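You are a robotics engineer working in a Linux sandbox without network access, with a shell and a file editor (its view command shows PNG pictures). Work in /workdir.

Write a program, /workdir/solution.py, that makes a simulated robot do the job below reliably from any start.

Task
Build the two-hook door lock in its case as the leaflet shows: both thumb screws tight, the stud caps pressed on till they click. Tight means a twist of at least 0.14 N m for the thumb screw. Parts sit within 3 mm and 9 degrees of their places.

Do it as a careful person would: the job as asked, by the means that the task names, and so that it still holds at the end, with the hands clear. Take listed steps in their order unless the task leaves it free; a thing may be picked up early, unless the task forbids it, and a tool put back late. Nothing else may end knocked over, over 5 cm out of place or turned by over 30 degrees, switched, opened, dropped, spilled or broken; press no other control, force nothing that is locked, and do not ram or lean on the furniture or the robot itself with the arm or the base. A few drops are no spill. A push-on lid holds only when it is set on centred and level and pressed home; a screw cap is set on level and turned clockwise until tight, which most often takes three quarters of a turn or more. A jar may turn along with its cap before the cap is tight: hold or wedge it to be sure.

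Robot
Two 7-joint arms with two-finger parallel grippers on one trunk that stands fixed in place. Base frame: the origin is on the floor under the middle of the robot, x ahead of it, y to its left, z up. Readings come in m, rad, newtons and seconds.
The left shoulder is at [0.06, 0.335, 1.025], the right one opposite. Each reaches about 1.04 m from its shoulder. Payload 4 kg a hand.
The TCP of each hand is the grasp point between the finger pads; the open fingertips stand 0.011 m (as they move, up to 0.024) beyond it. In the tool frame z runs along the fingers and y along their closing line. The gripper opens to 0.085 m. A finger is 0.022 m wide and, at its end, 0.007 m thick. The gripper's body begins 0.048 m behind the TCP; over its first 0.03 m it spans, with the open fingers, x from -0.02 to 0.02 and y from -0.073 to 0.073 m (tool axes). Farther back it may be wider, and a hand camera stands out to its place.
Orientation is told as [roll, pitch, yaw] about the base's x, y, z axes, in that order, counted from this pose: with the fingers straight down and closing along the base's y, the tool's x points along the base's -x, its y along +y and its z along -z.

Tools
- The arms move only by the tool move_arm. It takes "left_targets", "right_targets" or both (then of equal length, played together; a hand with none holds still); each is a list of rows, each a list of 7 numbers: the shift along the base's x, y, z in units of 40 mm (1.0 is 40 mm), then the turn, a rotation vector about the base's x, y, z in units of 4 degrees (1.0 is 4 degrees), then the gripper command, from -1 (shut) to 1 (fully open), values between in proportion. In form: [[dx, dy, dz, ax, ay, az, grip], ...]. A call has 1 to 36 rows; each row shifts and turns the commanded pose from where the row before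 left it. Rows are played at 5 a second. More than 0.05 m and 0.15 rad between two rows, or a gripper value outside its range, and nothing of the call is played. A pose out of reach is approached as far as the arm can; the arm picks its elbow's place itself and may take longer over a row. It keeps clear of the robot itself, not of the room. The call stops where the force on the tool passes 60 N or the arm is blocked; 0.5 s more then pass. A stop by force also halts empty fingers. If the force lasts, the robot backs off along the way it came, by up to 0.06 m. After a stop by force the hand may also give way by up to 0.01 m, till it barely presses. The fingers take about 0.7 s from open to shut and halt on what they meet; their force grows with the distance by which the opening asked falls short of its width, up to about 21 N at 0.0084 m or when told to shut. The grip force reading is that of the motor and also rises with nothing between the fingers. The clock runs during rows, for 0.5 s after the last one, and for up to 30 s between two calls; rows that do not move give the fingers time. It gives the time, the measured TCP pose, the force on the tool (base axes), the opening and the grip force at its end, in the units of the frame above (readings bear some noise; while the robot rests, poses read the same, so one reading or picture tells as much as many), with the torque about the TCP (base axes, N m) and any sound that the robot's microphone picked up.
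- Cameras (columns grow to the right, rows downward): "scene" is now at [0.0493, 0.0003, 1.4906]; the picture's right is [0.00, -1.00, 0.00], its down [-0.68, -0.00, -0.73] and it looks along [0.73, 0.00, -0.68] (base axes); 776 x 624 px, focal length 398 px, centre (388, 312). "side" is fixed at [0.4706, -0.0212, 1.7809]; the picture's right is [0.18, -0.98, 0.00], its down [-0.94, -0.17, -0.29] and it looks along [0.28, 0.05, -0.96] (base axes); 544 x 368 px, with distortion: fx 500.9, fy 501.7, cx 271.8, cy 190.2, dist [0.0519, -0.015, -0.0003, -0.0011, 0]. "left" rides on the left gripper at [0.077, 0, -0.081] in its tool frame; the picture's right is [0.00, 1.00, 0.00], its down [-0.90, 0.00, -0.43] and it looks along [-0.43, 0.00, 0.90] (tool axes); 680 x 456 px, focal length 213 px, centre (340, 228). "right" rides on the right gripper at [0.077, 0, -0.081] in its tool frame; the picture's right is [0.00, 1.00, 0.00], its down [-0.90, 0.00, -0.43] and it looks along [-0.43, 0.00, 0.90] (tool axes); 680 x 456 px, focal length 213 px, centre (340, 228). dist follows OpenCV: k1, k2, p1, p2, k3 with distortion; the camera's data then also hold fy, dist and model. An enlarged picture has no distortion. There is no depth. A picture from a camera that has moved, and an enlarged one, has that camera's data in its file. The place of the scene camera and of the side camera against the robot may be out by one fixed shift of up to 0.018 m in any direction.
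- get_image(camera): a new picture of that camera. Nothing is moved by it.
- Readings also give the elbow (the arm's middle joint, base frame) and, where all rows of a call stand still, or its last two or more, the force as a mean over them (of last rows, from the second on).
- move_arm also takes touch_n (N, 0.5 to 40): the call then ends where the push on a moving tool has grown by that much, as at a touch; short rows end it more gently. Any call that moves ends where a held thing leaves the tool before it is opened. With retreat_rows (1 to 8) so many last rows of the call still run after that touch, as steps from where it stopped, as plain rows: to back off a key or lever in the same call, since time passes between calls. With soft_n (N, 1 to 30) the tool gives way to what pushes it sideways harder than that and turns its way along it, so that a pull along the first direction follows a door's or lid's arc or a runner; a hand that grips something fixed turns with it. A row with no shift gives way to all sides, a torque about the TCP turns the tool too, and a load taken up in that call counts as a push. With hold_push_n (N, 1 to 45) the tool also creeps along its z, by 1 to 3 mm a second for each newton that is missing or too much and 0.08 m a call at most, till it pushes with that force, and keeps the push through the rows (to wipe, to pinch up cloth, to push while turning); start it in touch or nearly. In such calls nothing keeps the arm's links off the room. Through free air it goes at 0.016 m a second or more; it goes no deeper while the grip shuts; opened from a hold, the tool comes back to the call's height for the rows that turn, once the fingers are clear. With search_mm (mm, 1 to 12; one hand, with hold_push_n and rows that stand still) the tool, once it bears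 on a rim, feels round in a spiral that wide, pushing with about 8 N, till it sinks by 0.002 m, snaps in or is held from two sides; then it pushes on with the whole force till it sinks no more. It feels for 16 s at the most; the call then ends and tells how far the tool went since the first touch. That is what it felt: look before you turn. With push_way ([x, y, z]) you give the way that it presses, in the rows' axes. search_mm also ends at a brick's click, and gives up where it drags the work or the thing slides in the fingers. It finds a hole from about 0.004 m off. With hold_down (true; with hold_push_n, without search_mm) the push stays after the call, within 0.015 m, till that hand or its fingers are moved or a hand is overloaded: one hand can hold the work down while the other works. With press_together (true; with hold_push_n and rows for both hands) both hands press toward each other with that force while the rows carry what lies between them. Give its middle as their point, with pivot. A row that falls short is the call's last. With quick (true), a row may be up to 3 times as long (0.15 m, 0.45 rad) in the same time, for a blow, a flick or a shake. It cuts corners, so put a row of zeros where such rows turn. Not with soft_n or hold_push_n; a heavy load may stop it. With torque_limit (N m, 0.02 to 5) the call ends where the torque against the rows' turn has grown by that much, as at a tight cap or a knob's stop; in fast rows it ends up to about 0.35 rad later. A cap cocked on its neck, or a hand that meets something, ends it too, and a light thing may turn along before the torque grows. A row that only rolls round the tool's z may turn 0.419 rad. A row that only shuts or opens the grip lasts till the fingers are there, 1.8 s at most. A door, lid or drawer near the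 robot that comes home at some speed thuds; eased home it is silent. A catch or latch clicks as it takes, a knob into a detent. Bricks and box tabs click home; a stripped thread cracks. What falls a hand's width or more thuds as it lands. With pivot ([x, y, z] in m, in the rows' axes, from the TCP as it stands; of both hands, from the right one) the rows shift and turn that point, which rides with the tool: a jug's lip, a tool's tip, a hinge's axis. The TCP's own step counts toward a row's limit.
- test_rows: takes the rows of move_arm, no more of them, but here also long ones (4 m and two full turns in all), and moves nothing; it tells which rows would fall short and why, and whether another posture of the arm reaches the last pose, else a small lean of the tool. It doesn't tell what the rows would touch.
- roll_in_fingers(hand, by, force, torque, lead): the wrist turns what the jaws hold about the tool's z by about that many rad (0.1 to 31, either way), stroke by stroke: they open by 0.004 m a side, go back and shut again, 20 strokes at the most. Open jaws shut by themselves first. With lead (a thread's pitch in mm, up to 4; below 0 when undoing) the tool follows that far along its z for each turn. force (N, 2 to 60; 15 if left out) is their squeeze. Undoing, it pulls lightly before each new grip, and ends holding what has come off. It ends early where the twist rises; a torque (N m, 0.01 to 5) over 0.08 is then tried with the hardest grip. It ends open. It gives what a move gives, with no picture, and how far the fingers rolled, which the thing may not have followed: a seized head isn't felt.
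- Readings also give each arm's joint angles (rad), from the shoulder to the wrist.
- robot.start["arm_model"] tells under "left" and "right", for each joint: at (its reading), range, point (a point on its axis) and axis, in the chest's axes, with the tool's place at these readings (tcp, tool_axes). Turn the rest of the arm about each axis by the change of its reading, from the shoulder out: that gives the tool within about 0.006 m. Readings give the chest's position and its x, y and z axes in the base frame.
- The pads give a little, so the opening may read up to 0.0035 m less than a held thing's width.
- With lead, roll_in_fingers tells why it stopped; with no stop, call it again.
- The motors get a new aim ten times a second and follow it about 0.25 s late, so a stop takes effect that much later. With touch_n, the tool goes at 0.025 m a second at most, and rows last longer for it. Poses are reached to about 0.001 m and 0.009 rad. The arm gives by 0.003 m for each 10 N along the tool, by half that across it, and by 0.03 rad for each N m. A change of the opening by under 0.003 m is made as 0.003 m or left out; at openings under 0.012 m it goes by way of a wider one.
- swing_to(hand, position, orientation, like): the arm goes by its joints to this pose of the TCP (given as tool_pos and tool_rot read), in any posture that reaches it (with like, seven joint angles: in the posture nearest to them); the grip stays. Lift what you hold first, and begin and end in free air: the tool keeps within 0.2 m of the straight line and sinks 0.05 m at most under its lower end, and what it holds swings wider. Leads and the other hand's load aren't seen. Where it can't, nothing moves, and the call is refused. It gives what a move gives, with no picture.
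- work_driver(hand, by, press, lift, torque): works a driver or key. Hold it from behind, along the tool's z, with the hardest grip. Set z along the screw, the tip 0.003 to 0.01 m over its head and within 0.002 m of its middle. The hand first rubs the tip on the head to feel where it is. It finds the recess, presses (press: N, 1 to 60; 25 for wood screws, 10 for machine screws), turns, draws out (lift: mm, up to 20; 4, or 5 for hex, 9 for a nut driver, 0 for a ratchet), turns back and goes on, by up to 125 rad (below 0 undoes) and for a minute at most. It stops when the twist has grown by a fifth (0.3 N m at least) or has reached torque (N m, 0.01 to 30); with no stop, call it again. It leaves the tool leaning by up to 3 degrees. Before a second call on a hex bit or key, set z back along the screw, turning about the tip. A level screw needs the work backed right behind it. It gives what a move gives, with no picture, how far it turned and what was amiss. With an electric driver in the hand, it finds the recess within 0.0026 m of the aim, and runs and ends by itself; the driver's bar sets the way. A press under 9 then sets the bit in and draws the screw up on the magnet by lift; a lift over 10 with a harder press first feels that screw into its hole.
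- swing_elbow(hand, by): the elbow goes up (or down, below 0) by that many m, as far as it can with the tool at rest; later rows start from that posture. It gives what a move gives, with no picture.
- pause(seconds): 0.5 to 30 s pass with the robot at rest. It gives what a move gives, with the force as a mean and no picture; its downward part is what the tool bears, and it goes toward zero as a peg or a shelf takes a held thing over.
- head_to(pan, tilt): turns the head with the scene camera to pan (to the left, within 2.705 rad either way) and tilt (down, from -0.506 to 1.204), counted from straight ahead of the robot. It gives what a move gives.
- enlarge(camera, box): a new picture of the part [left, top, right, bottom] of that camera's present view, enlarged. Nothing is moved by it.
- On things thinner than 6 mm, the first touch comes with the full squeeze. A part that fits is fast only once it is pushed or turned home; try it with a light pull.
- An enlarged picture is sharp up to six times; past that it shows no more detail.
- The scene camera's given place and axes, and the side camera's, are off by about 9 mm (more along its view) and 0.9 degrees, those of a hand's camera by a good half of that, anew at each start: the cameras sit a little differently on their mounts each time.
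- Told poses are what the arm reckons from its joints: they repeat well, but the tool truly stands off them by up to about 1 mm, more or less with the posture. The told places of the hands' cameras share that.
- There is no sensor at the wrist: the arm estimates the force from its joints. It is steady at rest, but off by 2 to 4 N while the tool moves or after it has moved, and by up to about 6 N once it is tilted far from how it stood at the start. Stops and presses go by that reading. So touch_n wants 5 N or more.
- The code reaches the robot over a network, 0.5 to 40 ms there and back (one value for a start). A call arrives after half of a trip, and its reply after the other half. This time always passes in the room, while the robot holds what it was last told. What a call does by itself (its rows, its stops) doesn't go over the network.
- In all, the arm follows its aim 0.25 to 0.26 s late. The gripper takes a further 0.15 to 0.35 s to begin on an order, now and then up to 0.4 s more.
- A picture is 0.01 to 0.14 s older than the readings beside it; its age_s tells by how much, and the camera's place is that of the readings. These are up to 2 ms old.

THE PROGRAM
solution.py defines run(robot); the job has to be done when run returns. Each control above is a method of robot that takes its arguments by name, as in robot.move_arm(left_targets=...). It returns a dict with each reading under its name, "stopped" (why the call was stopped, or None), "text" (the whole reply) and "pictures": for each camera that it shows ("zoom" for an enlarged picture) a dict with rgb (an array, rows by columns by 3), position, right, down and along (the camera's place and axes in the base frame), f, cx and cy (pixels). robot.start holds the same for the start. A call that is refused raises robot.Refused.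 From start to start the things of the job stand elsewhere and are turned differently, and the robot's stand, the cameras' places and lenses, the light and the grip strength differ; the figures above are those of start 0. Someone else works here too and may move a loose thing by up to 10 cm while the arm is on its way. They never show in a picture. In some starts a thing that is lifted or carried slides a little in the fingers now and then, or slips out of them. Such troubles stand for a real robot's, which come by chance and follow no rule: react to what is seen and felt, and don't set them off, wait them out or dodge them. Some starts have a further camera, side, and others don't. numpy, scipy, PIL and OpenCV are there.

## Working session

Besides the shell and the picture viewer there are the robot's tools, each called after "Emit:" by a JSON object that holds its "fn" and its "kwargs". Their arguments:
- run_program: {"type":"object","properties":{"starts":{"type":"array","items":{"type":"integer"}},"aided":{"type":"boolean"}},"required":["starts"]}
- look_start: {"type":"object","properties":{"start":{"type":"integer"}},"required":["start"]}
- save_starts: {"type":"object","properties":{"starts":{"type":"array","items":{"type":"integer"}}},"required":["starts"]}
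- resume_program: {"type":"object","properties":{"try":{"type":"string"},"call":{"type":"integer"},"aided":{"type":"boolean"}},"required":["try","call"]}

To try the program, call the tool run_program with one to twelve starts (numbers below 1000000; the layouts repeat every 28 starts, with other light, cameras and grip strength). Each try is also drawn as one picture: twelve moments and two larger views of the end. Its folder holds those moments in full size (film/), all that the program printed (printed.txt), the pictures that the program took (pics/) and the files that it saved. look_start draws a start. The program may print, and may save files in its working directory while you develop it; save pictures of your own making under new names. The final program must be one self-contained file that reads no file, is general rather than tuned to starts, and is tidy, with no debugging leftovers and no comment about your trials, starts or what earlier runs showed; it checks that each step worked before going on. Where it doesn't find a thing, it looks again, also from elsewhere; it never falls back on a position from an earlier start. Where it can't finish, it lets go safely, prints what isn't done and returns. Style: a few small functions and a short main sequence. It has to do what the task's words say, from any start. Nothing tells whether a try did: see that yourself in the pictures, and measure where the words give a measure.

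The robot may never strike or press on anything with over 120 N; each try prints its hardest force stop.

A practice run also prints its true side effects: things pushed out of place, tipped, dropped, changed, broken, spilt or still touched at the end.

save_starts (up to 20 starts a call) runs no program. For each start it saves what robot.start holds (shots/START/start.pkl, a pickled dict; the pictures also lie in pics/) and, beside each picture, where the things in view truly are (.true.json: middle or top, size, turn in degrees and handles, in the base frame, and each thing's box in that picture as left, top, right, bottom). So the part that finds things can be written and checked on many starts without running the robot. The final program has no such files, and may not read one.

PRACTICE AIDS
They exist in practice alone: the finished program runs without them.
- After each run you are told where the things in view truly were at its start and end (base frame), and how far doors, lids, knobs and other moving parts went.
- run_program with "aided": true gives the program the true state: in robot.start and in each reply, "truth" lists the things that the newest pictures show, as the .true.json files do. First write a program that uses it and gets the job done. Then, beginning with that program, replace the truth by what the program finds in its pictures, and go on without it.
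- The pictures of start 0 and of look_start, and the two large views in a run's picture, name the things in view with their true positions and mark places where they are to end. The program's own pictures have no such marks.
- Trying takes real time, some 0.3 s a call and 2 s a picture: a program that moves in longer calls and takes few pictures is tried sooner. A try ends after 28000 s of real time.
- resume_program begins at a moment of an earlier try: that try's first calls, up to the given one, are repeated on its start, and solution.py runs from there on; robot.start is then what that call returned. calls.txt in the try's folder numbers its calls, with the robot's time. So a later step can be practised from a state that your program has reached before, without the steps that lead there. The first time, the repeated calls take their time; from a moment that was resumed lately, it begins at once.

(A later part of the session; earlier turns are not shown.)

```bash
cd /workdir; cat dev/harness.py dev/spy.py dev/lg.sh dev/ck.py dev/refit.py dev/lib.py dev/sv.py dev/t_sv.py dev/t_plan.py; ls runs
```

```text
import pickle as _pk, json as _js, glob as _gl, os as _os, time as _tm, sys, traceback
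np.set_printoptions(suppress=True,linewidth=200,precision=2)
_N=[0]
def start_no(): return int(_os.getcwd().split('start')[-1].split('_')[0])
def overlay(v,items,tag,others=()):
    im=v.rgb[:,:,::-1].clip(0,255).astype(np.uint8).copy()
    for shape,T in items:
        c=contour(shape,T,v,others,spacing=5,most=900)
        for u,o in zip(v.project(c.points),c.outline): cv2.circle(im,tuple(np.round(u*16).astype(int)),12,(255,0,255) if o else (255,200,0),-1,cv2.LINE_AA,4)
    cv2.putText(im,tag,(4,16),0,.55,(0,0,255),2); _N[0]+=1; cv2.imwrite(f'o{_N[0]:03d}.jpg',im)
def sp(T): return f"{T[:3,3].round(1)} {turn_vector(T).round(1)}"
_LOG=open('log.txt','w'); _T=[0]; _CALLS=[0]
def log(*a): print(f'{_T[0]:.0f}s c{_CALLS[0]} o{_N[0]}',*a,file=_LOG,flush=True)
class _Robot:
    def __init__(s,r): s._r=r; s.start=r.start; s.Refused=r.Refused
    def __getattr__(s,n):
        f=getattr(s._r,n)
        def g(**a):
            _CALLS[0]+=1
            r=f(**a)
            if 'time_s' in r:
                _T[0]=r['time_s']
                if r['right_elbow'][1]<-.5 or r['left_elbow'][1]>.5: log('  ELBOW',r['left_elbow'],r['right_elbow'])
            if n not in('enlarge','get_image'):
                extra=[l for l in r['text'].splitlines() if not l.startswith(('left_','right_','time_s','chest','head')) and 'joints allow' not in l and 'changed by as much as was asked' not in l]
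                if extra: log('  text:',n,' | '.join(extra)[:400])
                k=[x for x in r if not x.startswith(('left','right','chest','head','time_s','text','stopped','pictures'))]
                if k: log('  keys:',str({x:r[x] for x in k if x!='truth'})[:300])
            return r
        return g
def _name(shape): return [k for k,s in SHAPES.items() if s is shape][0]
_fit=fit; _LAST=[None,None,0]
def fit(shape,guess,spread,views,others=()):
    f=_fit(shape,guess,spread,views,others); fr=sys._getframe(1); who=fr.f_code.co_name
    many=who.startswith('<')
    if many: who=fr.f_back.f_code.co_name
    if views[0].size[0]==680 and shape is not OPEN_FINGERS:
        name=_name(shape)
        if views[0] is _LAST[0] and _LAST[1] is shape and not (many and f.support>_LAST[2]):
            if not many: log('   and',who,name,f'{f.support:.2f}',offset(f.pose,guess).round(1))
        else:
            if views[0] is _LAST[0] and many: _N[0]-=1
            _LAST[:]=views[0],shape,f.support
            overlay(views[0],[(shape,f.pose)],f'{_N[0]+1} {who} {name} {f.support:.2f}',others)
            v=views[0]; _pk.dump(dict(name=name,who=who,guess=guess,spread=spread,found=f.pose,rgb=cv2.imencode('.jpg',(v.rgb*.7).clip(0,255).astype(np.uint8),[1,97])[1],f=v.f,centre=v.centre,camera=v.camera,tool=v.tool,boxes=v.boxes,others=[(_name(o),T) for o,T in others]),open(f'f{_N[0]:03d}.pkl','wb'))
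            log('   fit',who,name,f'{f.support:.2f}',offset(f.pose,guess).round(1))
    return f
_pick=Bench.pick
def _pick2(self,thing,*a,**k):
    log('PICK',thing.kind.name,sp(thing.pose)); plan=_pick(self,thing,*a,**k); h=plan.hand
    log('  picked',h.side,plan.grip.width,f'open {h.opening:.1f} cost {plan.cost:.1f} stance',h.stance(h.tool).round(),'goal',sp(plan.goal)); return plan
Bench.pick=_pick2
def _state(b):
    return dict(start=start_no(),time=_T[0],calls=_CALLS[0],hands=[{k:v for k,v in h.__dict__.items() if k!='robot'} for h in b.hands],
        things=[dict(t.__dict__,kind=t.kind.name) for t in b.things],table=b.table.__dict__ if b.table else None,
        rest={k:v for k,v in b.__dict__.items() if k not in('hands','things','table','robot')})
def _restore(b,robot,d):
    b.hands=[Hand.__new__(Hand) for _ in d['hands']]
    for h,x in zip(b.hands,d['hands']): h.__dict__.update(x,robot=robot)
    b.things=[Thing(**dict(t,kind=KINDS[t['kind']])) for t in d['things']]
    b.table=Table.__new__(Table); b.table.__dict__.update(d['table']); b.__dict__.update(d['rest']); _CALLS[0]=d['calls']; _T[0]=d['time']
_init=Bench.__init__
def _init2(self,robot):
    t=robot.start['time_s']
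    if t==0: return _init(self,robot)
    for f in sorted(_gl.glob(f'/workdir/runs/*_start{start_no()}*/ck_*.pkl'))[::-1]:
        d=_pk.load(open(f,'rb'))
        if 'left_tool_pos' not in robot.start: robot.start.update(robot.pause(seconds=.5))
        if abs(d['time']-t)<.6 and np.allclose([h['tool'][:2,3] for h in d['hands']],[1000*np.array(robot.start[s+'_tool_pos'][:2]) for s in('left','right')],atol=.5): _restore(self,robot,d); log('resumed',f); return
    raise SystemExit('no checkpoint at %s'%t)
Bench.__init__=_init2
_step=next_step
def next_step(bench,*a,**k):
    if not bench.stale:
        _pk.dump(_state(bench),open(f'ck_{_CALLS[0]:04d}.pkl','wb')); log('CHECKPOINT',_CALLS[0],'lock',len(bench.lock))
    try: return _step(bench,*a,**k)
    except Trouble as e: log('TROUBLE',e); raise
_run=run
def run(robot):
    t=_tm.time()
    try: _run(_Robot(robot))
    except Exception: log(traceback.format_exc()); print('EXC',traceback.format_exc()[-300:])
    log('END real',round(_tm.time()-t),'cpu',round(_tm.process_time()))
_call0=Hand.call
def _spy(self,control,**a):
    r=_call0(self,control,**a)
    if r['time_s']>122:
        p=self.robot._r.enlarge(camera='scene',box=[330,270,620,400])['pictures']['zoom']['rgb'][:,:,::-1].copy()
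        cv2.putText(p,f"{r['time_s']} {control} {self.side}",(4,20),0,.7,(0,0,255),2); cv2.imwrite(f'spy{_CALLS[0]:03d}.jpg',p)
        log('spy',control,self.side,self.stance(self.tool).round(),r[self.side+'_joint angles'])
    if r['time_s']>146: raise RuntimeError
    return r
Hand.call=_spy
#!/bin/sh
# lg.sh run-dir... : short log
for d in "$@"; do echo "== $d"; grep -v '^ *File\|^    \|~~~\|CHECKPOINT\|keys:' $d/log.txt | cut -c1-${W:-200}; done
import sys,pickle; sys.path.insert(0,'/workdir/dev')
from lib import *
for f in sys.argv[1:]:
    d=pickle.load(open(f,'rb')); print(f,[round(h['level'],1) for h in d['hands']])
    print('; '.join(f"{t['kind']} {t['pose'][:3,3].round().astype(int).tolist()} {bearing(t['pose'][:3,0]):.0f}" for t in d['things'] if t['seat'] is None or t['kind']=='case'))
import sys,pickle,glob; sys.path.insert(0,'/workdir/dev')
from lib import *
def load(f):
    d=pickle.load(open(f,'rb')); rgb=cv2.imdecode(d['rgb'],1).astype(np.float32)/.7
    d['view']=View(rgb,d['f'],d['centre'],d['camera'],d['tool'],d['boxes']); d['others']=[(SHAPES[n],T) for n,T in d['others']]; d['shape']=SHAPES[d['name']]
    return d
if __name__=='__main__':
  for f in sorted(sum((glob.glob(a) for a in sys.argv[1:]),[])):
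    d=load(f); g=d['found']
    r=fit(d['shape'],g,freedom(g,(1,1,2),(0.01,0.01,1),pose(apply(g,d['shape'].middle))),[d['view']],d['others'])
    print(f[5:],d['who'],d['name'],'loose z vs guess',offset(r.pose,d['guess']).round(2),round(r.support,2),'tool',d['tool'][:3,3].round())
import sys,glob,pickle,json,time,os
sys.path.insert(0,'/workdir')
for f in sorted(glob.glob('/workdir/src/*.py')): exec(compile(open(f).read(),f,'exec'))
from mont import mont
np.set_printoptions(suppress=True,linewidth=200,precision=2)
def told(p): return pose(np.array(p['position'])*1e3,rot=np.array([p['right'],p['down'],p['along']]).T)
def draw(v,items,im=None,r=12,others=()):
    im=v.rgb[:,:,::-1].clip(0,255).astype(np.uint8).copy() if im is None else im
    for shape,T in items:
        c=contour(shape,T,v,others,spacing=4,most=900)
        for u,o in zip(v.project(c.points),c.outline): cv2.circle(im,tuple(np.round(u*16).astype(int)),r,(255,0,255) if o else (255,200,0),-1,cv2.LINE_AA,4)
    return im
NAMES={'lock case':'case','lock hook':'hook','guide block':'guide','drive hub':'hub','strike plunger':'plunger','detent block':'detent','drive bar':'bar','faceplate':'faceplate','lock cover':'cover','square spindle':'spindle','backplate':'backplate','key cylinder':'cylinder','thumb lever':'lever','pull handle':'handle','thumb screw':'screw','stud cap':'cap'}
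def truth_pose(t):
    k=NAMES[t['name']]; s=SHAPES[k]
    return k,pose(np.array(t['centre'])*1e3,t['yaw'])@pose(-s.middle)
def truth(k):
    out={}
    for f in glob.glob(f'/workdir/shots/{k%28}/pics/*.true.json'):
        for t in json.load(open(f))['things']:
            if t['name'] in NAMES: out[tuple(t['centre'])]=truth_pose(t)+(t['tilt'],)
    return list(out.values())
from lib import *
MOUNT=pickle.load(open('/workdir/dev/mounts.pkl','rb'))
KS=(0,1,2,3,4,5,6,7,8,9,10,13)
def survey_views(k):
    L=pickle.load(open(f'/workdir/runs/007_start{k}/log.pkl','rb')); out=[]
    for side,i in (('left',4),('left',8),('right',16),('right',20)):
        t=[balanced(l['pic']['rgb'],tint_of(L[i//12*12]['pic']['rgb'])) for l in L[i:i+4]]; p=L[i]['pic']; T=pose(L[i]['p']*1e3,rot=L[i]['R'])
        out.append(View(np.vstack([np.hstack(t[:2]),np.hstack(t[2:])]),p['f'],(p['cx']-.5,p['cy']-.5),T@MOUNT[k,side],T,gripper_boxes(85.2)[:7]))
    return out
if __name__=='__main__':
    ims=[]
    for k,i in ((2,0),(5,2),(9,1),(13,3)):
        v=survey_views(k)[i]; ims.append(v.rgb[:,:,::-1].clip(0,255).astype(np.uint8))
    mont(ims,'/workdir/tmp/a.png',2,.7)
from sv import *
ALL=[k for k in KINDS.values() for _ in range(k.count)]
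def check(k,things):
    msg=[]
    for n,T,tilt in truth(k):
        c=[t for t in things if t.kind.name==n]; m=apply(T,SHAPES[n].middle)
        if not c: msg.append(f'MISSING {n}'); continue
        t=min(c,key=lambda t:norm(t.middle-m)); P=KINDS[n].period
        dy=(bearing(t.pose[:3,0])-bearing(T[:3,0])+P/2)%P-P/2
        if norm(t.middle-m)>3.5 or abs(dy)>5 and n!='cylinder': msg.append(f'{n} off {(t.middle-m).round(1)} {dy:.0f}')
    for n in ('screw','cap','rack','stand'):
        if sum(t.kind.name==n for t in things)!=KINDS[n].count: msg.append('COUNT '+n)
    return msg
if __name__=='__main__':
    out={}
    for k in [int(a) for a in sys.argv[1:]] or KS:
        V=survey_views(k); t0=time.time(); scans=[Scan(v) for v in V]; things=find_things(scans,ALL,[]); tb=Table(scans,things); out[k]=([(t.kind.name,t.pose) for t in things],tb.top,tb.leaflet)
        print(k,f'{time.time()-t0:.0f}s',check(k,things))
        if len(sys.argv)>1:
            ims=[]
            for v,s in zip(V,scans):
                im=draw(v,[t.body for t in things if v.shows(t.middle[None])[0]]); im[s.stuff]=(0,0,255); ims.append(im)
            mont(ims,'/workdir/tmp/a.png',2,.7)
    if len(sys.argv)==1: pickle.dump(out,open('/workdir/dev/found.pkl','wb'))
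from lib import *
FOUND=pickle.load(open('/workdir/dev/found.pkl','rb'))
def fake(side,sign):
    h=Hand.__new__(Hand); h.side,h.sign,h.shoulder=side,sign,np.array([60,335*sign,1025.]); return h
hands=[fake('left',1),fake('right',-1)]
def desc(p,start):
    s=p.hand.stance(start@p.tool); return f"{p.hand.side[0]}{p.grip.width:g}/{s[4]:.0f}/{p.cost:.0f}"
def pic(tb,things,site):
    im=np.zeros(tb.SIZE+(3,),np.uint8); im[tb.top]=(60,120,60); im[tb.cells(apply(site,SITE))]=(0,0,255); im[tb.covered([t.skin for t in things])]=255; im[tb.cells(tb.leaflet[:len(tb.leaflet)//25])]=(255,0,255); return im[::-1,::-1][:,40:-20]
ims=[]
for k in [int(a) for a in sys.argv[1:]] or FOUND:
    t0=time.time(); th,top,leaf=FOUND[k]; things=[Thing(KINDS[n],T) for n,T in th]; tb=Table.__new__(Table); tb.top,tb.leaflet=top,leaf
    case=[t for t in things if t.kind.name=='case'][0]; sites,costs=site_costs(hands,tb,case,things); site=sites[costs.argmin()]; ims.append(pic(tb,things,site))
    pts=lambda me:np.concatenate([t.skin for t in things if t is not me]+[leaf])
    out=[f'{k}: site {site[:2,3].round()} {bearing(site[:3,0]):.0f} c{costs.min():.0f}']
    def relay(t,seat):
        spots,c=clear_spots(tb,t.kind,[u.skin for u in things if u is not t]+[apply(site,SITE)])
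        c=c+onward_costs(hands,t.kind,spots,seat,pts(t)); o=np.argsort(c+np.random.default_rng(0).random(len(c)))[:400]
        return best_plan(hands,t.kind,t.pose,spots[o],c[o],pts(t))
    for t in things:
        if t.kind.grips and t is not case and in_the_way(t,site)<10:
            seat=site@pose([s for n,*s in LEAFLET if n==t.kind.name][0]); old=case.pose; keep=things; things=[u for u in things]; p=None
            spots,c=clear_spots(tb,t.kind,[u.skin for u in things if u is not t]+[apply(site,SITE)])
            c=c+onward_costs(hands,t.kind,spots,seat,leaf); o=np.argsort(c+np.random.default_rng(0).random(len(c)))[:400]; p=best_plan(hands,t.kind,t.pose,spots[o],c[o],pts(t))
            out.append(f'CLEAR {t.kind.name}:'+(desc(p,t.pose) if p else 'NONE'))
            if p: t.pose=p.goal
    if not np.allclose(site,case.pose):
        p=best_plan(hands,case.kind,case.pose,[site],[0],pts(case)); out.append('case:'+(desc(p,case.pose) if p else 'NONE')); case.pose=site
    done=[]
    for name,*seat in LEAFLET:
        kind=KINDS[name]; seat=site@pose(seat); goals=[seat@pose(yaw=a) for a in range(0,360,kind.period)]; opts=[]
        for t in things:
            if t.kind is kind and t not in done:
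                p=best_plan(hands,kind,t.pose,goals,[0]*len(goals),pts(t)); opts.append((p.cost if p else 99,t,p))
        c,t,p=min(opts,key=lambda o:o[0])
        if c>14:
            r=relay(t,seat)
            if r and r.cost+4<c:
                out.append(f'RELAY({c:.0f}) '+desc(r,t.pose)); t.pose=r.goal; p=best_plan(hands,kind,t.pose,goals,[0]*len(goals),pts(t))
        out.append(name[:4]+':'+(desc(p,t.pose) if p else 'NONE')); t.pose=p.goal if p else seat; done.append(t)
    print(' '.join(out),f'{time.time()-t0:.0f}s')
mont(ims,'/workdir/tmp/a.png',4,1.4)
002_start0
003_start0
004_start0
005_start0
005_start1
005_start2
005_start3
006_start0
006_start1
006_start2
006_start3
007_start0
007_start1
007_start10
007_start13
007_start2
007_start3
007_start4
007_start5
007_start6
007_start7
007_start8
007_start9
008_start0
009_start3
009_start4
010_start1
010_start2
010_start3
010_start4
011_start3
012_start1
012_start2
012_start3
012_start4
013_start1
014_start1
```

```bash
cd /workdir; W=170 dev/lg.sh runs/012_start3 | head -220; ls runs/012_start3 | head -20; ls *.png
```

```text
== runs/012_start3
55s c39 o0 PICK hook [609.7  -0.1 740. ] [0.  0.  6.2]
81s c43 o1    fit locate hook 0.70 [ 0.5 -1.1  0.2  0.   0.   0.1]
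88s c48 o1   picked right 22 open 22.0 cost 2.9 stance [ 610.   -1.  801. -264.   -0.    0.] goal [ 650. -380.  740.] [  0.   0. 120.]
101s c52 o2    fit locate_in_hand hook 0.62 [-0.  -0.   0.  -0.1  0.2  0.2]
101s c52 o2    and locate_in_hand hook 0.62 [-0.1 -0.1  0.  -0.3  0.6  0.3]
108s c56 o2 PICK case [717.   86.7 740. ] [  0.    0.  -83.2]
123s c61 o3    fit locate case 0.67 [ 1.  -0.2 -0.1  0.   0.   0.1]
130s c65 o3   picked left 62 open 62.0 cost 4.2 stance [717.  86. 794. 277.   0.   0.] goal [600.   0. 740.] [  0.   0. 100.]
143s c69 o4    fit locate_in_hand case 0.62 [ 0.1 -0.3 -0.1  0.2 -0.  -0.1]
143s c69 o4    and locate_in_hand case 0.62 [ 0.1 -0.4 -0.2  0.5 -0.  -0.1]
150s c73 o4 PICK plunger [635.9 171.2 740. ] [ 0.  0. 57.]
153s c75 o5    fit locate plunger 0.64 [ 0.5 -1.3 -0.1  0.   0.  -0.5]
158s c79 o5   picked left 12 open 12.0 cost 1.4 stance [635. 171. 805. 146.  -0.   0.] goal [625.2 -24.8 743. ] [  0.    0.  100.1]
166s c83 o6    fit locate_in_hand plunger 0.71 [ 0.1  0.2  0.1 -0.   0.2 -0.7]
166s c83 o6    and locate_in_hand plunger 0.72 [ 0.   0.2 -0.1 -0.1  0.7 -0.7]
166s c84 o7    fit locate_lock case 0.64 [-0.  -0.1  0.   0.   0.  -0.2]
170s c87 o7    trimmed plunger [ 0.   -0.25  6.4   0.09 -0.1   0.04] [-0.3 -0.2  0.5]
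172s c88 o7    touch plunger [ 0.   -0.25  1.    0.09 -0.1   0.04] [-0.4  0.1  0.4]
174s c89 o7    press plunger [-0.19 -0.43  0.9   0.09  0.01  0.04] [-4.9  3.1 11.4]
179s c93 o8    fit locate_lock case 0.61 [ 0.1  0.1  0.4  0.1  0.1 -0. ]
179s c94 o9    fit fit_part plunger 0.53 [ 0.3 -0.4 -0.5 -0.1  0.4  1.4]
179s c94 o9 verify plunger [-0.42 -0.2  -0.51  0.45  0.04  1.37] 0.53
179s c94 o9    and fit_part plunger 0.55 [ 0.5  0.1 -0.   0.   0.  -0.1]
179s c94 o9 seat plunger [-0.01 -0.47 -0.01  0.   -0.   -0.09] 0.55
180s c95 o9 PICK detent [522.1 256.1 740. ] [ 0.   0.  72.4]
187s c99 o10    fit locate detent 0.84 [ 0.7 -2.5  0.2  0.   0.  -0.1]
200s c106 o10   picked left 18 open 18.0 cost 1.4 stance [523. 254. 805.  72.  -0.  -0.] goal [605.8  30.6 743. ] [  0.    0.  -80.1]
206s c108 o10   text: swing_to stopped (left hand): the held thing left the tool; the commanded pose is now the measured one
206s c108 o10 TROUBLE the left arm was stopped
232s c135 o10 PICK detent [520.8 254.4 740. ] [  0.    0.  141.2]
255s c140 o11    fit locate detent 0.79 [ 0.7 -1.3  0.2  0.   0.  -0.8]
261s c144 o11   picked left 16 open 16.0 cost 1.4 stance [522. 253. 805.  50.   0.   0.] goal [605.8  30.6 743. ] [ 0.   0.  99.9]
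263s c146 o12    fit locate_in_hand detent 0.67 [ 0.2 -0.3  0.1  0.  -0.  -0.1]
263s c146 o12    and locate_in_hand detent 0.69 [-0.2 -0.3  0.7 -0.   0.  -0.2]
263s c147 o13    fit locate_lock case 0.62 [ 0.1 -0.2 -0.  -0.1 -0.2  0.1]
265s c148 o13    trimmed detent [ 0.02  0.15  6.82 -0.03  0.34  0.26] [-0.6 -0.4 -0.9]
267s c149 o13    touch detent [-0.17 -0.32  0.42 -0.03  0.34  0.26] [0.5 0.3 0.3]
270s c152 o14    fit locate_lock case 0.59 [ 0.   0.1  0.3 -0.  -0.2 -0. ]
270s c153 o15    fit fit_part detent 0.59 [ 0.8  0.5 -0.2  0.2 -1.1  0.4]
270s c153 o15 verify detent [ 0.35 -0.84 -0.15 -1.08 -0.03  0.44] 0.59
270s c153 o15    and fit_part detent 0.57 [ 0.5  0.4 -0.   0.  -0.   0.5]
270s c153 o15 seat detent [ 0.34 -0.6  -0.   -0.02 -0.    0.46] 0.57
271s c154 o15 PICK guide [561.9 454.1 740. ] [ 0.   0.  75.4]
281s c158 o16    fit locate guide 0.81 [0.7 0.1 0.  0.  0.  1.6]
287s c162 o16   picked left 18 open 18.0 cost 2.2 stance [554. 456. 805. 167.  -0.  -0.] goal [583.1 -35.4 743. ] [  0.   0. -80.]
298s c166 o17    fit locate_in_hand guide 0.80 [ 0.1  0.   0.1 -0.  -0.   0.2]
298s c166 o17    and locate_in_hand guide 0.83 [-0.3 -0.   0.7 -0.  -0.4  0.3]
298s c167 o18    fit locate_lock case 0.68 [ 0.1 -0.3 -0.2 -0.  -0.1  0. ]
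303s c171 o18    trimmed guide [-0.07  0.32 21.67  0.29 -0.08 -0.28] [-0.9 -1.1  0.4]
306s c172 o18    touch guide [ 0.03  0.3   0.77  0.29 -0.08 -0.28] [-0.8  0.5  0.8]
308s c173 o18    press guide [-0.3   0.13  0.66  0.23 -0.08 -0.28] [-5.   3.7 12.3]
313s c177 o19    fit locate_lock case 0.66 [-0.2  0.3 -0.2  0.  -0.2 -0. ]
313s c178 o20    fit fit_part guide 0.83 [-0.3 -0.3  0.2  0.1  0.1 -0.1]
313s c178 o20 verify guide [-0.28  0.39  0.21  0.1  -0.09 -0.11] 0.83
313s c178 o20    and fit_part guide 0.81 [-0.2 -0.3  0.   0.   0.  -0.2]
313s c178 o20 seat guide [-0.3   0.26  0.    0.   -0.   -0.2 ] 0.81
314s c179 o20 PICK guide [608.4 215.9 740. ] [ 0.   0.  11.1]
321s c183 o21    fit locate guide 0.78 [ 1.1  0.7  0.1  0.   0.  -0.4]
326s c187 o21   picked left 18 open 18.0 cost 2.2 stance [608. 225. 805. 101.   0.   0.] goal [572.   27.6 743. ] [  0.   0. -80.]
334s c191 o22    fit locate_in_hand guide 0.76 [ 0.   0.1  0.1 -0.1  0.  -0.1]
334s c191 o22    and locate_in_hand guide 0.87 [-0.7 -0.1  1.4 -0.1 -0.5 -0.1]
334s c192 o23    fit locate_lock case 0.65 [-0.1 -0.1  0.3 -0.1 -0.2  0.1]
338s c195 o23    trimmed guide [-0.04  0.06 21.48 -0.07  0.12 -0.26] [-0.3  0.7 -0.8]
341s c196 o23    touch guide [-0.34 -0.5   2.48 -0.07  0.12 -0.26] [-0.8  0.5  2.2]
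343s c197 o23    press guide [-0.51 -0.58  2.48 -0.07  0.23 -0.26] [-4.5  2.9 13.1]
359s c198 o23   text: move_arm the left tool went since the first touch: [0.0001, -0.0001, 0.0]
359s c198 o23    search guide [-0.63 -0.77  2.44 -0.3   0.35 -0.54] [-0.2  2.6  7.5]
362s c201 o24    fit locate_in_hand guide 0.85 [-0. -0. -0. -0. -0.  0.]
362s c201 o24    and locate_in_hand guide 0.85 [-0.  -0.   0.  -0.1 -0.1 -0. ]
362s c202 o25    fit locate_lock case 0.66 [-0.2 -0.2 -0.1 -0.  -0.1  0.2]
367s c206 o25    trimmed guide [-0.24  0.02 22.89  0.03 -0.12  0.16] [-0.2  0.1  0.7]
371s c207 o25    touch guide [-0.38 -0.16  2.69  0.03 -0.12  0.16] [-0.2  0.4  0.2]
372s c208 o25    press guide [-0.44 -0.26  2.59  0.03  0.05 -0.01] [-4.6  3.7 12.6]
389s c209 o25   text: move_arm the left tool went since the first touch: [0.0002, -0.0001, 0.0]
389s c209 o25    search guide [-0.61 -0.54  2.55 -0.2   0.17 -0.12] [-0.5  3.8  7.1]
389s c209 o25 TROUBLE the guide does not go in
400s c214 o26    fit locate_in_hand guide 0.81 [-0.   0.1 -0.   0.   0.   0. ]
400s c214 o26    and locate_in_hand guide 0.81 [-0.1  0.1 -0.1  0.1  0.1  0.1]
419s c239 o26 PICK guide [689.1  79.9 740. ] [ 0.   0.  60.5]
430s c242 o27    fit locate guide 0.77 [ 0.6  0.5  0.1  0.   0.  -0.6]
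436s c246 o27   picked left 18 open 18.0 cost 2.2 stance [697.  76. 804. 150.   0.   0.] goal [571.6  27.2 743. ] [  0.    0.  100.2]
442s c250 o28    fit locate_in_hand guide 0.81 [-0.7 -0.5  0.   0.   0.1  0.3]
442s c250 o28    and locate_in_hand guide 0.72 [-1.5  0.1 -0.9  0.2 -0.3  0. ]
442s c251 o29    fit locate_lock case 0.58 [-0.6  0.1 -0.3 -0.1  0.   0.4]
444s c252 o29    trimmed guide [-0.21 -0.21 21.82  0.05  0.27 -0.16] [-1.6  0.6  1.2]
447s c253 o29    touch guide [-0.7   0.48  0.82  0.05  0.27 -0.16] [-0.5 -0.3  2.6]
448s c254 o29    press guide [-0.83  0.3   0.72  0.05  0.27 -0.16] [-3.   0.4 11.4]
453s c258 o30    fit locate_lock case 0.60 [ 0.  -0.2  0.2 -0.2 -0.   0. ]
453s c259 o31    fit fit_part guide 0.75 [ 1.   0.1  0.7 -0.  -1.1 -0.2]
453s c259 o31 verify guide [-0.1  -0.98  0.73 -1.05  0.2  -0.19] 0.75
453s c259 o31    and fit_part guide 0.64 [ 0.6  0.   0.  -0.  -0.   0.2]
453s c259 o31 seat guide [-0.07 -0.58  0.01 -0.01  0.    0.16] 0.64
454s c260 o31 PICK hub [793.9 178.9 740. ] [  0.    0.  -36.7]
465s c264 o32    fit locate hub 0.79 [ 0.9 -0.3  0.2  0.   0.  -0.2]
472s c269 o32   picked left 34.8 open 34.8 cost 6.0 stance [791. 189. 803. 323. -10.  -0.] goal [604.7   0.7 743. ] [  0.    0.  100.6]
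488s c273 o33    fit locate_in_hand hub 0.75 [-0.1 -0.4 -0.   0.2  0.1 -0.1]
488s c273 o33    and locate_in_hand hub 0.76 [-0.1 -0.3 -0.1  1.   0.3 -0.2]
488s c274 o34    fit locate_lock case 0.68 [ 0.2  0.2 -0.6  0.1  0.1 -0.2]
489s c275 o34    trimmed hub [-0.25 -0.02  9.94  0.18  0.24  0.09] [ 0.4 -0.2  0.6]
492s c276 o34    touch hub [-0.89 -0.12  0.84  0.18  0.24 -0.03] [-0.9 -0.6  1.3]
493s c277 o34    press hub [-0.92 -0.25  0.59 -0.16  0.12  0.09] [-3.9  2.4 12.4]
498s c281 o35    fit locate_lock case 0.67 [-0.3  0.  -0.1  0.1  0.1  0.1]
498s c282 o36    fit fit_part hub 0.69 [ 0.2 -0.4  0.6  1.   0.2  0.2]
498s c282 o36 verify hub [-0.48 -0.16  0.63 -0.01 -1.05  0.15] 0.69
498s c282 o36    and fit_part hub 0.65 [ 0.1 -0.   0.   0.   0.   0.4]
498s c282 o36 seat hub [-0.07 -0.13  0.03 -0.   -0.02  0.43] 0.65
499s c283 o36 PICK hook [585.1 373.1 740. ] [ 0.   0.  92.7]
506s c287 o37    fit locate hook 0.71 [0.9 0.2 0.4 0.  0.  0.2]
512s c291 o37   picked left 22 open 22.0 cost 1.6 stance [586. 374. 803. 183.  -0.  -0.] goal [615.2 -56.1 743. ] [  0.    0.  100.5]
521s c295 o38    fit locate_in_hand hook 0.52 [ 0.4  0.1  0.1 -0.1  0.4  0.6]
521s c295 o38    and locate_in_hand hook 0.72 [ 0.1  0.   0.3 -0.5  3.3  0.7]
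521s c296 o39    fit locate_lock case 0.63 [ 0.  -0.6  0.4  0.1  0.1 -0.1]
522s c297 o39    trimmed hook [-0.07 -0.13 21.28 -0.11 -0.06  0.15] [-1.1  0.1  0.7]
526s c298 o39    touch hook [-0.19 -0.5   0.18 -0.11 -0.17  0.16] [-0.5  0.9  1.8]
529s c301 o40    fit locate_lock case 0.63 [-0.   0.   0.1  0.3  0.1 -0.1]
529s c302 o41    fit fit_part hook 0.72 [ 0.5 -0.   0.3  0.3  0.1  0.2]
529s c302 o41 verify hook [-0.14 -0.51  0.33  0.08 -0.33  0.17] 0.72
529s c302 o41    and fit_part hook 0.71 [ 0.4 -0.1  0.   0.   0.   0.2]
529s c302 o41 seat hook [-0.18 -0.42  0.02  0.01 -0.01  0.18] 0.71
530s c303 o41 PICK hook [ 649.8 -378.9  740. ] [  0.    0.  120.1]
542s c308 o42    fit locate hook 0.76 [ 0.1 -0.9  0.2  0.   0.   0.1]
547s c312 o42   picked right 22 open 22.0 cost 2.8 stance [ 650. -380.  806. -150.    0.   -0.] goal [594.3  57.5 743. ] [  0.    0.  100.2]
555s c316 o43    fit locate_in_hand hook 0.70 [-0.1 -0.   0.1 -0.   0.2 -0.1]
555s c316 o43    and locate_in_hand hook 0.72 [-0.2 -0.   0.2 -0.1  0.6 -0.1]
555s c317 o44    fit locate_lock case 0.66 [-0.2  0.5  0.  -0.   0.   0.2]
559s c320 o44    trimmed hook [-0.29  0.14 20.52 -0.08  0.12  0.18] [-1.1  1.3 -2.1]
562s c321 o44    touch hook [ 0.13 -0.34  1.82 -0.08  0.12  0.18] [ 0.4 -0.1  1.6]
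564s c322 o44    press hook [ 0.06 -0.58  1.52 -0.31  0.4   0.18] [-2.6 -1.5 10.6]
569s c326 o45    fit locate_lock case 0.68 [ 0.1 -0.   0.1 -0.1  0.1  0.1]
569s c327 o46    fit fit_part hook 0.74 [-0.2  0.2  0.2  0.2  0.3  0.2]
569s c327 o46 verify hook [ 0.23  0.18  0.25  0.25 -0.24  0.23] 0.74
569s c327 o46    and fit_part hook 0.73 [-0.3  0.2  0.   0.   0.   0.3]
569s c327 o46 seat hook [ 0.19  0.22  0.02  0.01 -0.    0.27] 0.73
570s c328 o46 PICK bar [691.2 329.8 749.3] [ 0.2  0.3 94. ]
586s c335 o47    fit locate bar 0.89 [ 0.6 -0.8  1.4  0.1  0.2 -0. ]
591s c339 o47   picked left 13 open 12.8 cost 1.9 stance [692. 329. 812.  94.  -0.   1.] goal [587.7  -2.2 752. ] [  0.    0.  100.5]
594s c341 o48    fit locate_in_hand bar 0.85 [ 0.  -0.2 -0.  -0.1 -0.  -0.1]
594s c341 o48    and locate_in_hand bar 0.86 [ 0.  -0.2  0.  -0.2 -0.  -0.1]
594s c342 o49    fit locate_lock case 0.68 [ 0.4 -0.1 -0.4  0.   0.  -0. ]
596s c343 o49    trimmed bar [-0.02 -0.05 13.05 -0.05 -0.31 -0.02] [ 0.1 -0.3 -0.7]
599s c344 o49    touch bar [-0.23 -0.6   1.25  0.01 -0.31 -0.02] [-1.7  0.7  1.2]
600s c345 o49    press bar [-0.48 -0.93  1.05 -0.16 -0.31 -0.02] [-3.9  1.7 12.2]
605s c349 o50    fit locate_lock case 0.70 [ 0.1  0.  -0.2  0.1  0.  -0. ]
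605s c350 o51    fit fit_part bar 0.88 [0.8 0.1 0.8 0.4 0.2 0. ]
605s c350 o51 verify bar [-0.08 -0.75  0.81  0.12 -0.38  0.03] 0.88
605s c350 o51    and fit_part bar 0.82 [0.7 0.3 0.  0.  0.  0. ]
605s c350 o51 seat bar [ 0.13 -0.76  0.04  0.   -0.04  0.03] 0.82
606s c351 o51 PICK faceplate [531.6  62.  740. ] [ -0.   -0.  -94.4]
617s c355 o52    fit locate faceplate 0.96 [0.7 0.3 0.1 0.  0.  0. ]
623s c359 o52   picked left 4 open 3.6 cost 1.4 stance [515.  64. 804. 266.  -0.  -0.] goal [610.9   1.8 743. ] [  0.    0.  100.4]
635s c363 o53    fit locate_in_hand faceplate 0.86 [-0.  -0.3  0.  -0.   0.1 -0.1]
635s c363 o53    and locate_in_hand faceplate 0.86 [-0.  -0.3 -0.2 -0.1  0.1 -0.1]
635s c364 o54    fit locate_lock case 0.76 [-0.3 -0.2 -0.   0.   0.  -0. ]
638s c366 o54    trimmed faceplate [ 0.07 -0.03 29.89  0.06 -0.29  0.15] [-0.9  0.5 -1.5]
642s c367 o54    touch faceplate [-0.07 -0.32  0.29  0.06 -0.12  0.15] [-1.   0.   0.9]
645s c370 o55    fit locate_lock case 0.75 [ 0.3 -0.3  0.4 -0.  -0.   0. ]
645s c371 o56    fit fit_part faceplate 0.92 [ 0.1 -0.1  0.3  0.1  0.1  0. ]
645s c371 o56 verify faceplate [-0.07 -0.05  0.29  0.08 -0.09  0.03] 0.92
645s c371 o56    and fit_part faceplate 0.92 [ 0.1 -0.1  0.   0.   0.   0. ]
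645s c371 o56 seat faceplate [-0.08 -0.07  0.01  0.   -0.01  0.03] 0.92
646s c372 o56 PICK cover [839.  362.6 746.4] [  1.    3.6 -32.4]
650s c374 o57    fit locate cover 0.91 [ 0.1  0.6  1.7  0.1 -0.1  0. ]
657s c378 o57   picked left 58 open 58.0 cost 9.8 stance [841. 362. 806. 148.  16.  -0.] goal [598.1  -1.  761. ] [  0.    0.  100.4]
672s c382 o58    fit locate_in_hand cover 0.81 [-0.1  0.4  0.1  0.1 -0.   0.1]
672s c382 o58    and locate_in_hand cover 0.81 [-0.1  0.4  0.2  0.1 -0.   0.1]
672s c383 o59    fit locate_lock case 0.45 [ 0.7 -0.5  0.4  0.  -0.   0. ]
678s c388 o59    trimmed cover [-0.14 -0.03 12.12 -0.03  0.17  0.03] [-1.4  1.2 -3. ]
681s c389 o59    touch cover [0.47 0.32 0.52 0.07 0.06 0.07] [ 0.   1.7 -1.5]
684s c392 o60    fit locate_lock case 0.87 [-0.7  0.   0.1  0.   0.  -0.1]
684s c393 o61    fit fit_part cover 0.91 [ 0.6 -0.   0.3 -0.   0.1  0.1]
684s c393 o61 verify cover [-0.11 -0.55  0.33  0.14  0.    0.07] 0.91
684s c393 o61    and fit_part cover 0.90 [0.6 0.1 0.  0.  0.  0.1]
684s c393 o61 seat cover [-0.04 -0.55  0.01  0.   -0.    0.07] 0.9
685s c394 o61 PICK screw [ 529.5 -326.1  740. ] [0.  0.  0.1]
701s c399 o62    fit locate screw 0.65 [-0.2 -0.8 -0.   0.   0.  -0.6]
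707s c403 o62   picked right 19.8 open 19.6 cost 1.4 stance [ 529. -327.  814. -121.   -0.    0.] goal [601.2 -98.5 752.5] [ 0.   0.  70.5]
713s c407 o63    fit locate_in_hand screw 0.64 [ 0.1  0.1  0.   0.   0.  -0.2]
713s c407 o63    and locate_in_hand screw 0.64 [ 0.1 -0.  -0.1 -0.1  0.1 -0.8]
713s c408 o64    fit locate_lock cover 0.78 [-0.4  0.7  0.1 -0.1  0.  -0.2]
715s c409 o64    trimmed screw [ 0.25  0.04 14.78  0.22 -0.1   0.46] [-0.4  1.6 -1.3]
717s c410 o64    touch screw [-0.06  0.17  4.08  0.19 -0.05  0.46] [-1.1  0.   0.2]
719s c411 o64    press screw [ 0.04  0.15  4.08  0.19 -0.05  0.46] [-4.9 -2.  11.4]
782s c412 o64   text: roll_in_fingers fingers rolled: 17.802 | strokes: 6
782s c412 o64 rolled [600.1  -97.7  792.15] 29.6 None [-0.09, 0.06, -0.13]
853s c413 o64   text: roll_in_fingers fingers rolled: 15.708 | strokes: 6
853s c413 o64 rolled [600.3  -97.3  789.05] 29.6 None [-0.15, 0.25, 0.03]
891s c414 o64   text: roll_in_fingers fingers rolled: 4.416 | strokes: 4 | stopped: the twist at the wrist rose to the torque asked for
891s c414 o64 rolled [600.6  -97.4  788.35] 29.6 the twist at the wrist rose to the torque asked for [0.07, 0.04, 0.01]
894s c417 o65    fit locate_lock cover 0.83 [ 0.4 -0.   0.6  0.1  0.1  0.2]
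894s c418 o66    fit fit_part screw 0.69 [-0.6  0.2 -0.8 -0.  -0.3 -0.2]
894s c418 o66 verify screw [ 0.28 -0.15 -0.8  -0.34  0.1  -0.13] 0.69
894s c418 o66    and fit_part screw 0.64 [-0.3  0.2 -0.  -0.  -0.  -0.1]
894s c418 o66 seat screw [ 0.2  -0.43 -0.03 -0.    0.   -0.08] 0.64
895s c419 o66 PICK screw [ 531.5 -379.4  740. ] [0.  0.  0.3]
905s c423 o67    fit locate screw 0.67 [-0.1 -0.9 -0.1  0.   0.   1.2]
912s c428 o67   picked right 19.8 open 19.6 cost 1.4 stance [ 532. -381.  812. -329.    0.    0.] goal [566.5  91.  752.5] [ 0.   0.  70.4]
916s c430 o68    fit locate_in_hand screw 0.45 [ 0.4 -1.2 -0.4 -0.1 -0.1 -0.1]
916s c430 o68    and locate_in_hand screw 0.65 [-0.1  0.6 -2.4  0.8  0.2 -0.4]
916s c431 o69    fit locate_lock cover 0.91 [-0.6  0.2 -0.1  0.  -0.   0.1]
924s c437 o69    trimmed screw [-0.07 -0.14 15.14  0.17 -0.09 -0.17] [ 1.4  0.6 -1.8]
926s c438 o69    touch screw [ 0.45  0.47  3.84  0.17 -0.09 -0.28] [ 1.4 -0.5  1.3]
928s c439 o69    press screw [ 0.45  0.47  3.74  0.17 -0.09 -0.28] [-2.3 -3.7 12.5]
999s c440 o69   text: roll_in_fingers fingers rolled: 16.581 | strokes: 6
999s c440 o69 rolled [565.7   91.4  792.64] 29.6 None [0.23, 0.37, -0.08]
1070s c441 o69   text: roll_in_fingers fingers rolled: 15.708 | strokes: 6
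1070s c441 o69 rolled [565.7   91.   791.34] 29.6 None [0.2, 0.24, -0.02]
1108s c442 o69   text: roll_in_fingers fingers rolled: 5.62 | strokes: 4 | stopped: the twist at the wrist rose to the torque asked for
1108s c442 o69 rolled [566.    91.1  790.34] 29.6 the twist at the wrist rose to the torque asked for [-0.21, 0.09, 0.21]
1111s c445 o70    fit locate_lock cover 0.87 [ 0.3  0.2 -0.1  0.   0.  -0. ]
1111s c446 o71    fit fit_part screw 0.68 [-0.5  0.1 -0.7  0.1 -0.3  0.1]
1111s c446 o71 verify screw [ 0.17 -0.02 -0.73 -0.3  -0.06  0.16] 0.68
1111s c446 o71    and fit_part screw 0.65 [-0.3 -0.1 -0.   0.  -0.   0.1]
1111s c446 o71 seat screw [-0.14 -0.16 -0.02 -0.    0.    0.17] 0.65
1112s c447 o71 PICK backplate [ 692.9 -170.9  740. ] [ 0.  0. 79.]
1124s c451 o72    fit locate backplate 0.89 [ 0.2 -0.6  0.2  0.   0.  -0.1]
1142s c457 o72   picked right 48 open 48.0 cost 1.4 stance [ 693. -171.  799. -281.    0.   -0.] goal [595.4  -0.9 764. ] [  0.    0.  100.5]
1144s c459 o73    fit locate_in_hand backplate 0.83 [ 0.  -0.3  0.   0.3  0.1  0.2]
1144s c459 o73    and locate_in_hand backplate 0.84 [ 0.  -0.3  0.   0.4  0.1  0.1]
1144s c460 o74    fit locate_lock cover 0.92 [-0.1  0.   0.2 -0.  -0.  -0. ]
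calls.txt
ck_0039.pkl
ck_0073.pkl
ck_0095.pkl
ck_0135.pkl
ck_0154.pkl
ck_0179.pkl
ck_0239.pkl
ck_0260.pkl
ck_0283.pkl
ck_0303.pkl
ck_0328.pkl
ck_0351.pkl
ck_0372.pkl
ck_0394.pkl
ck_0419.pkl
ck_0447.pkl
ck_0468.pkl
ck_0491.pkl
ck_0513.pklls: cannot access '*.png': No such file or directory
```

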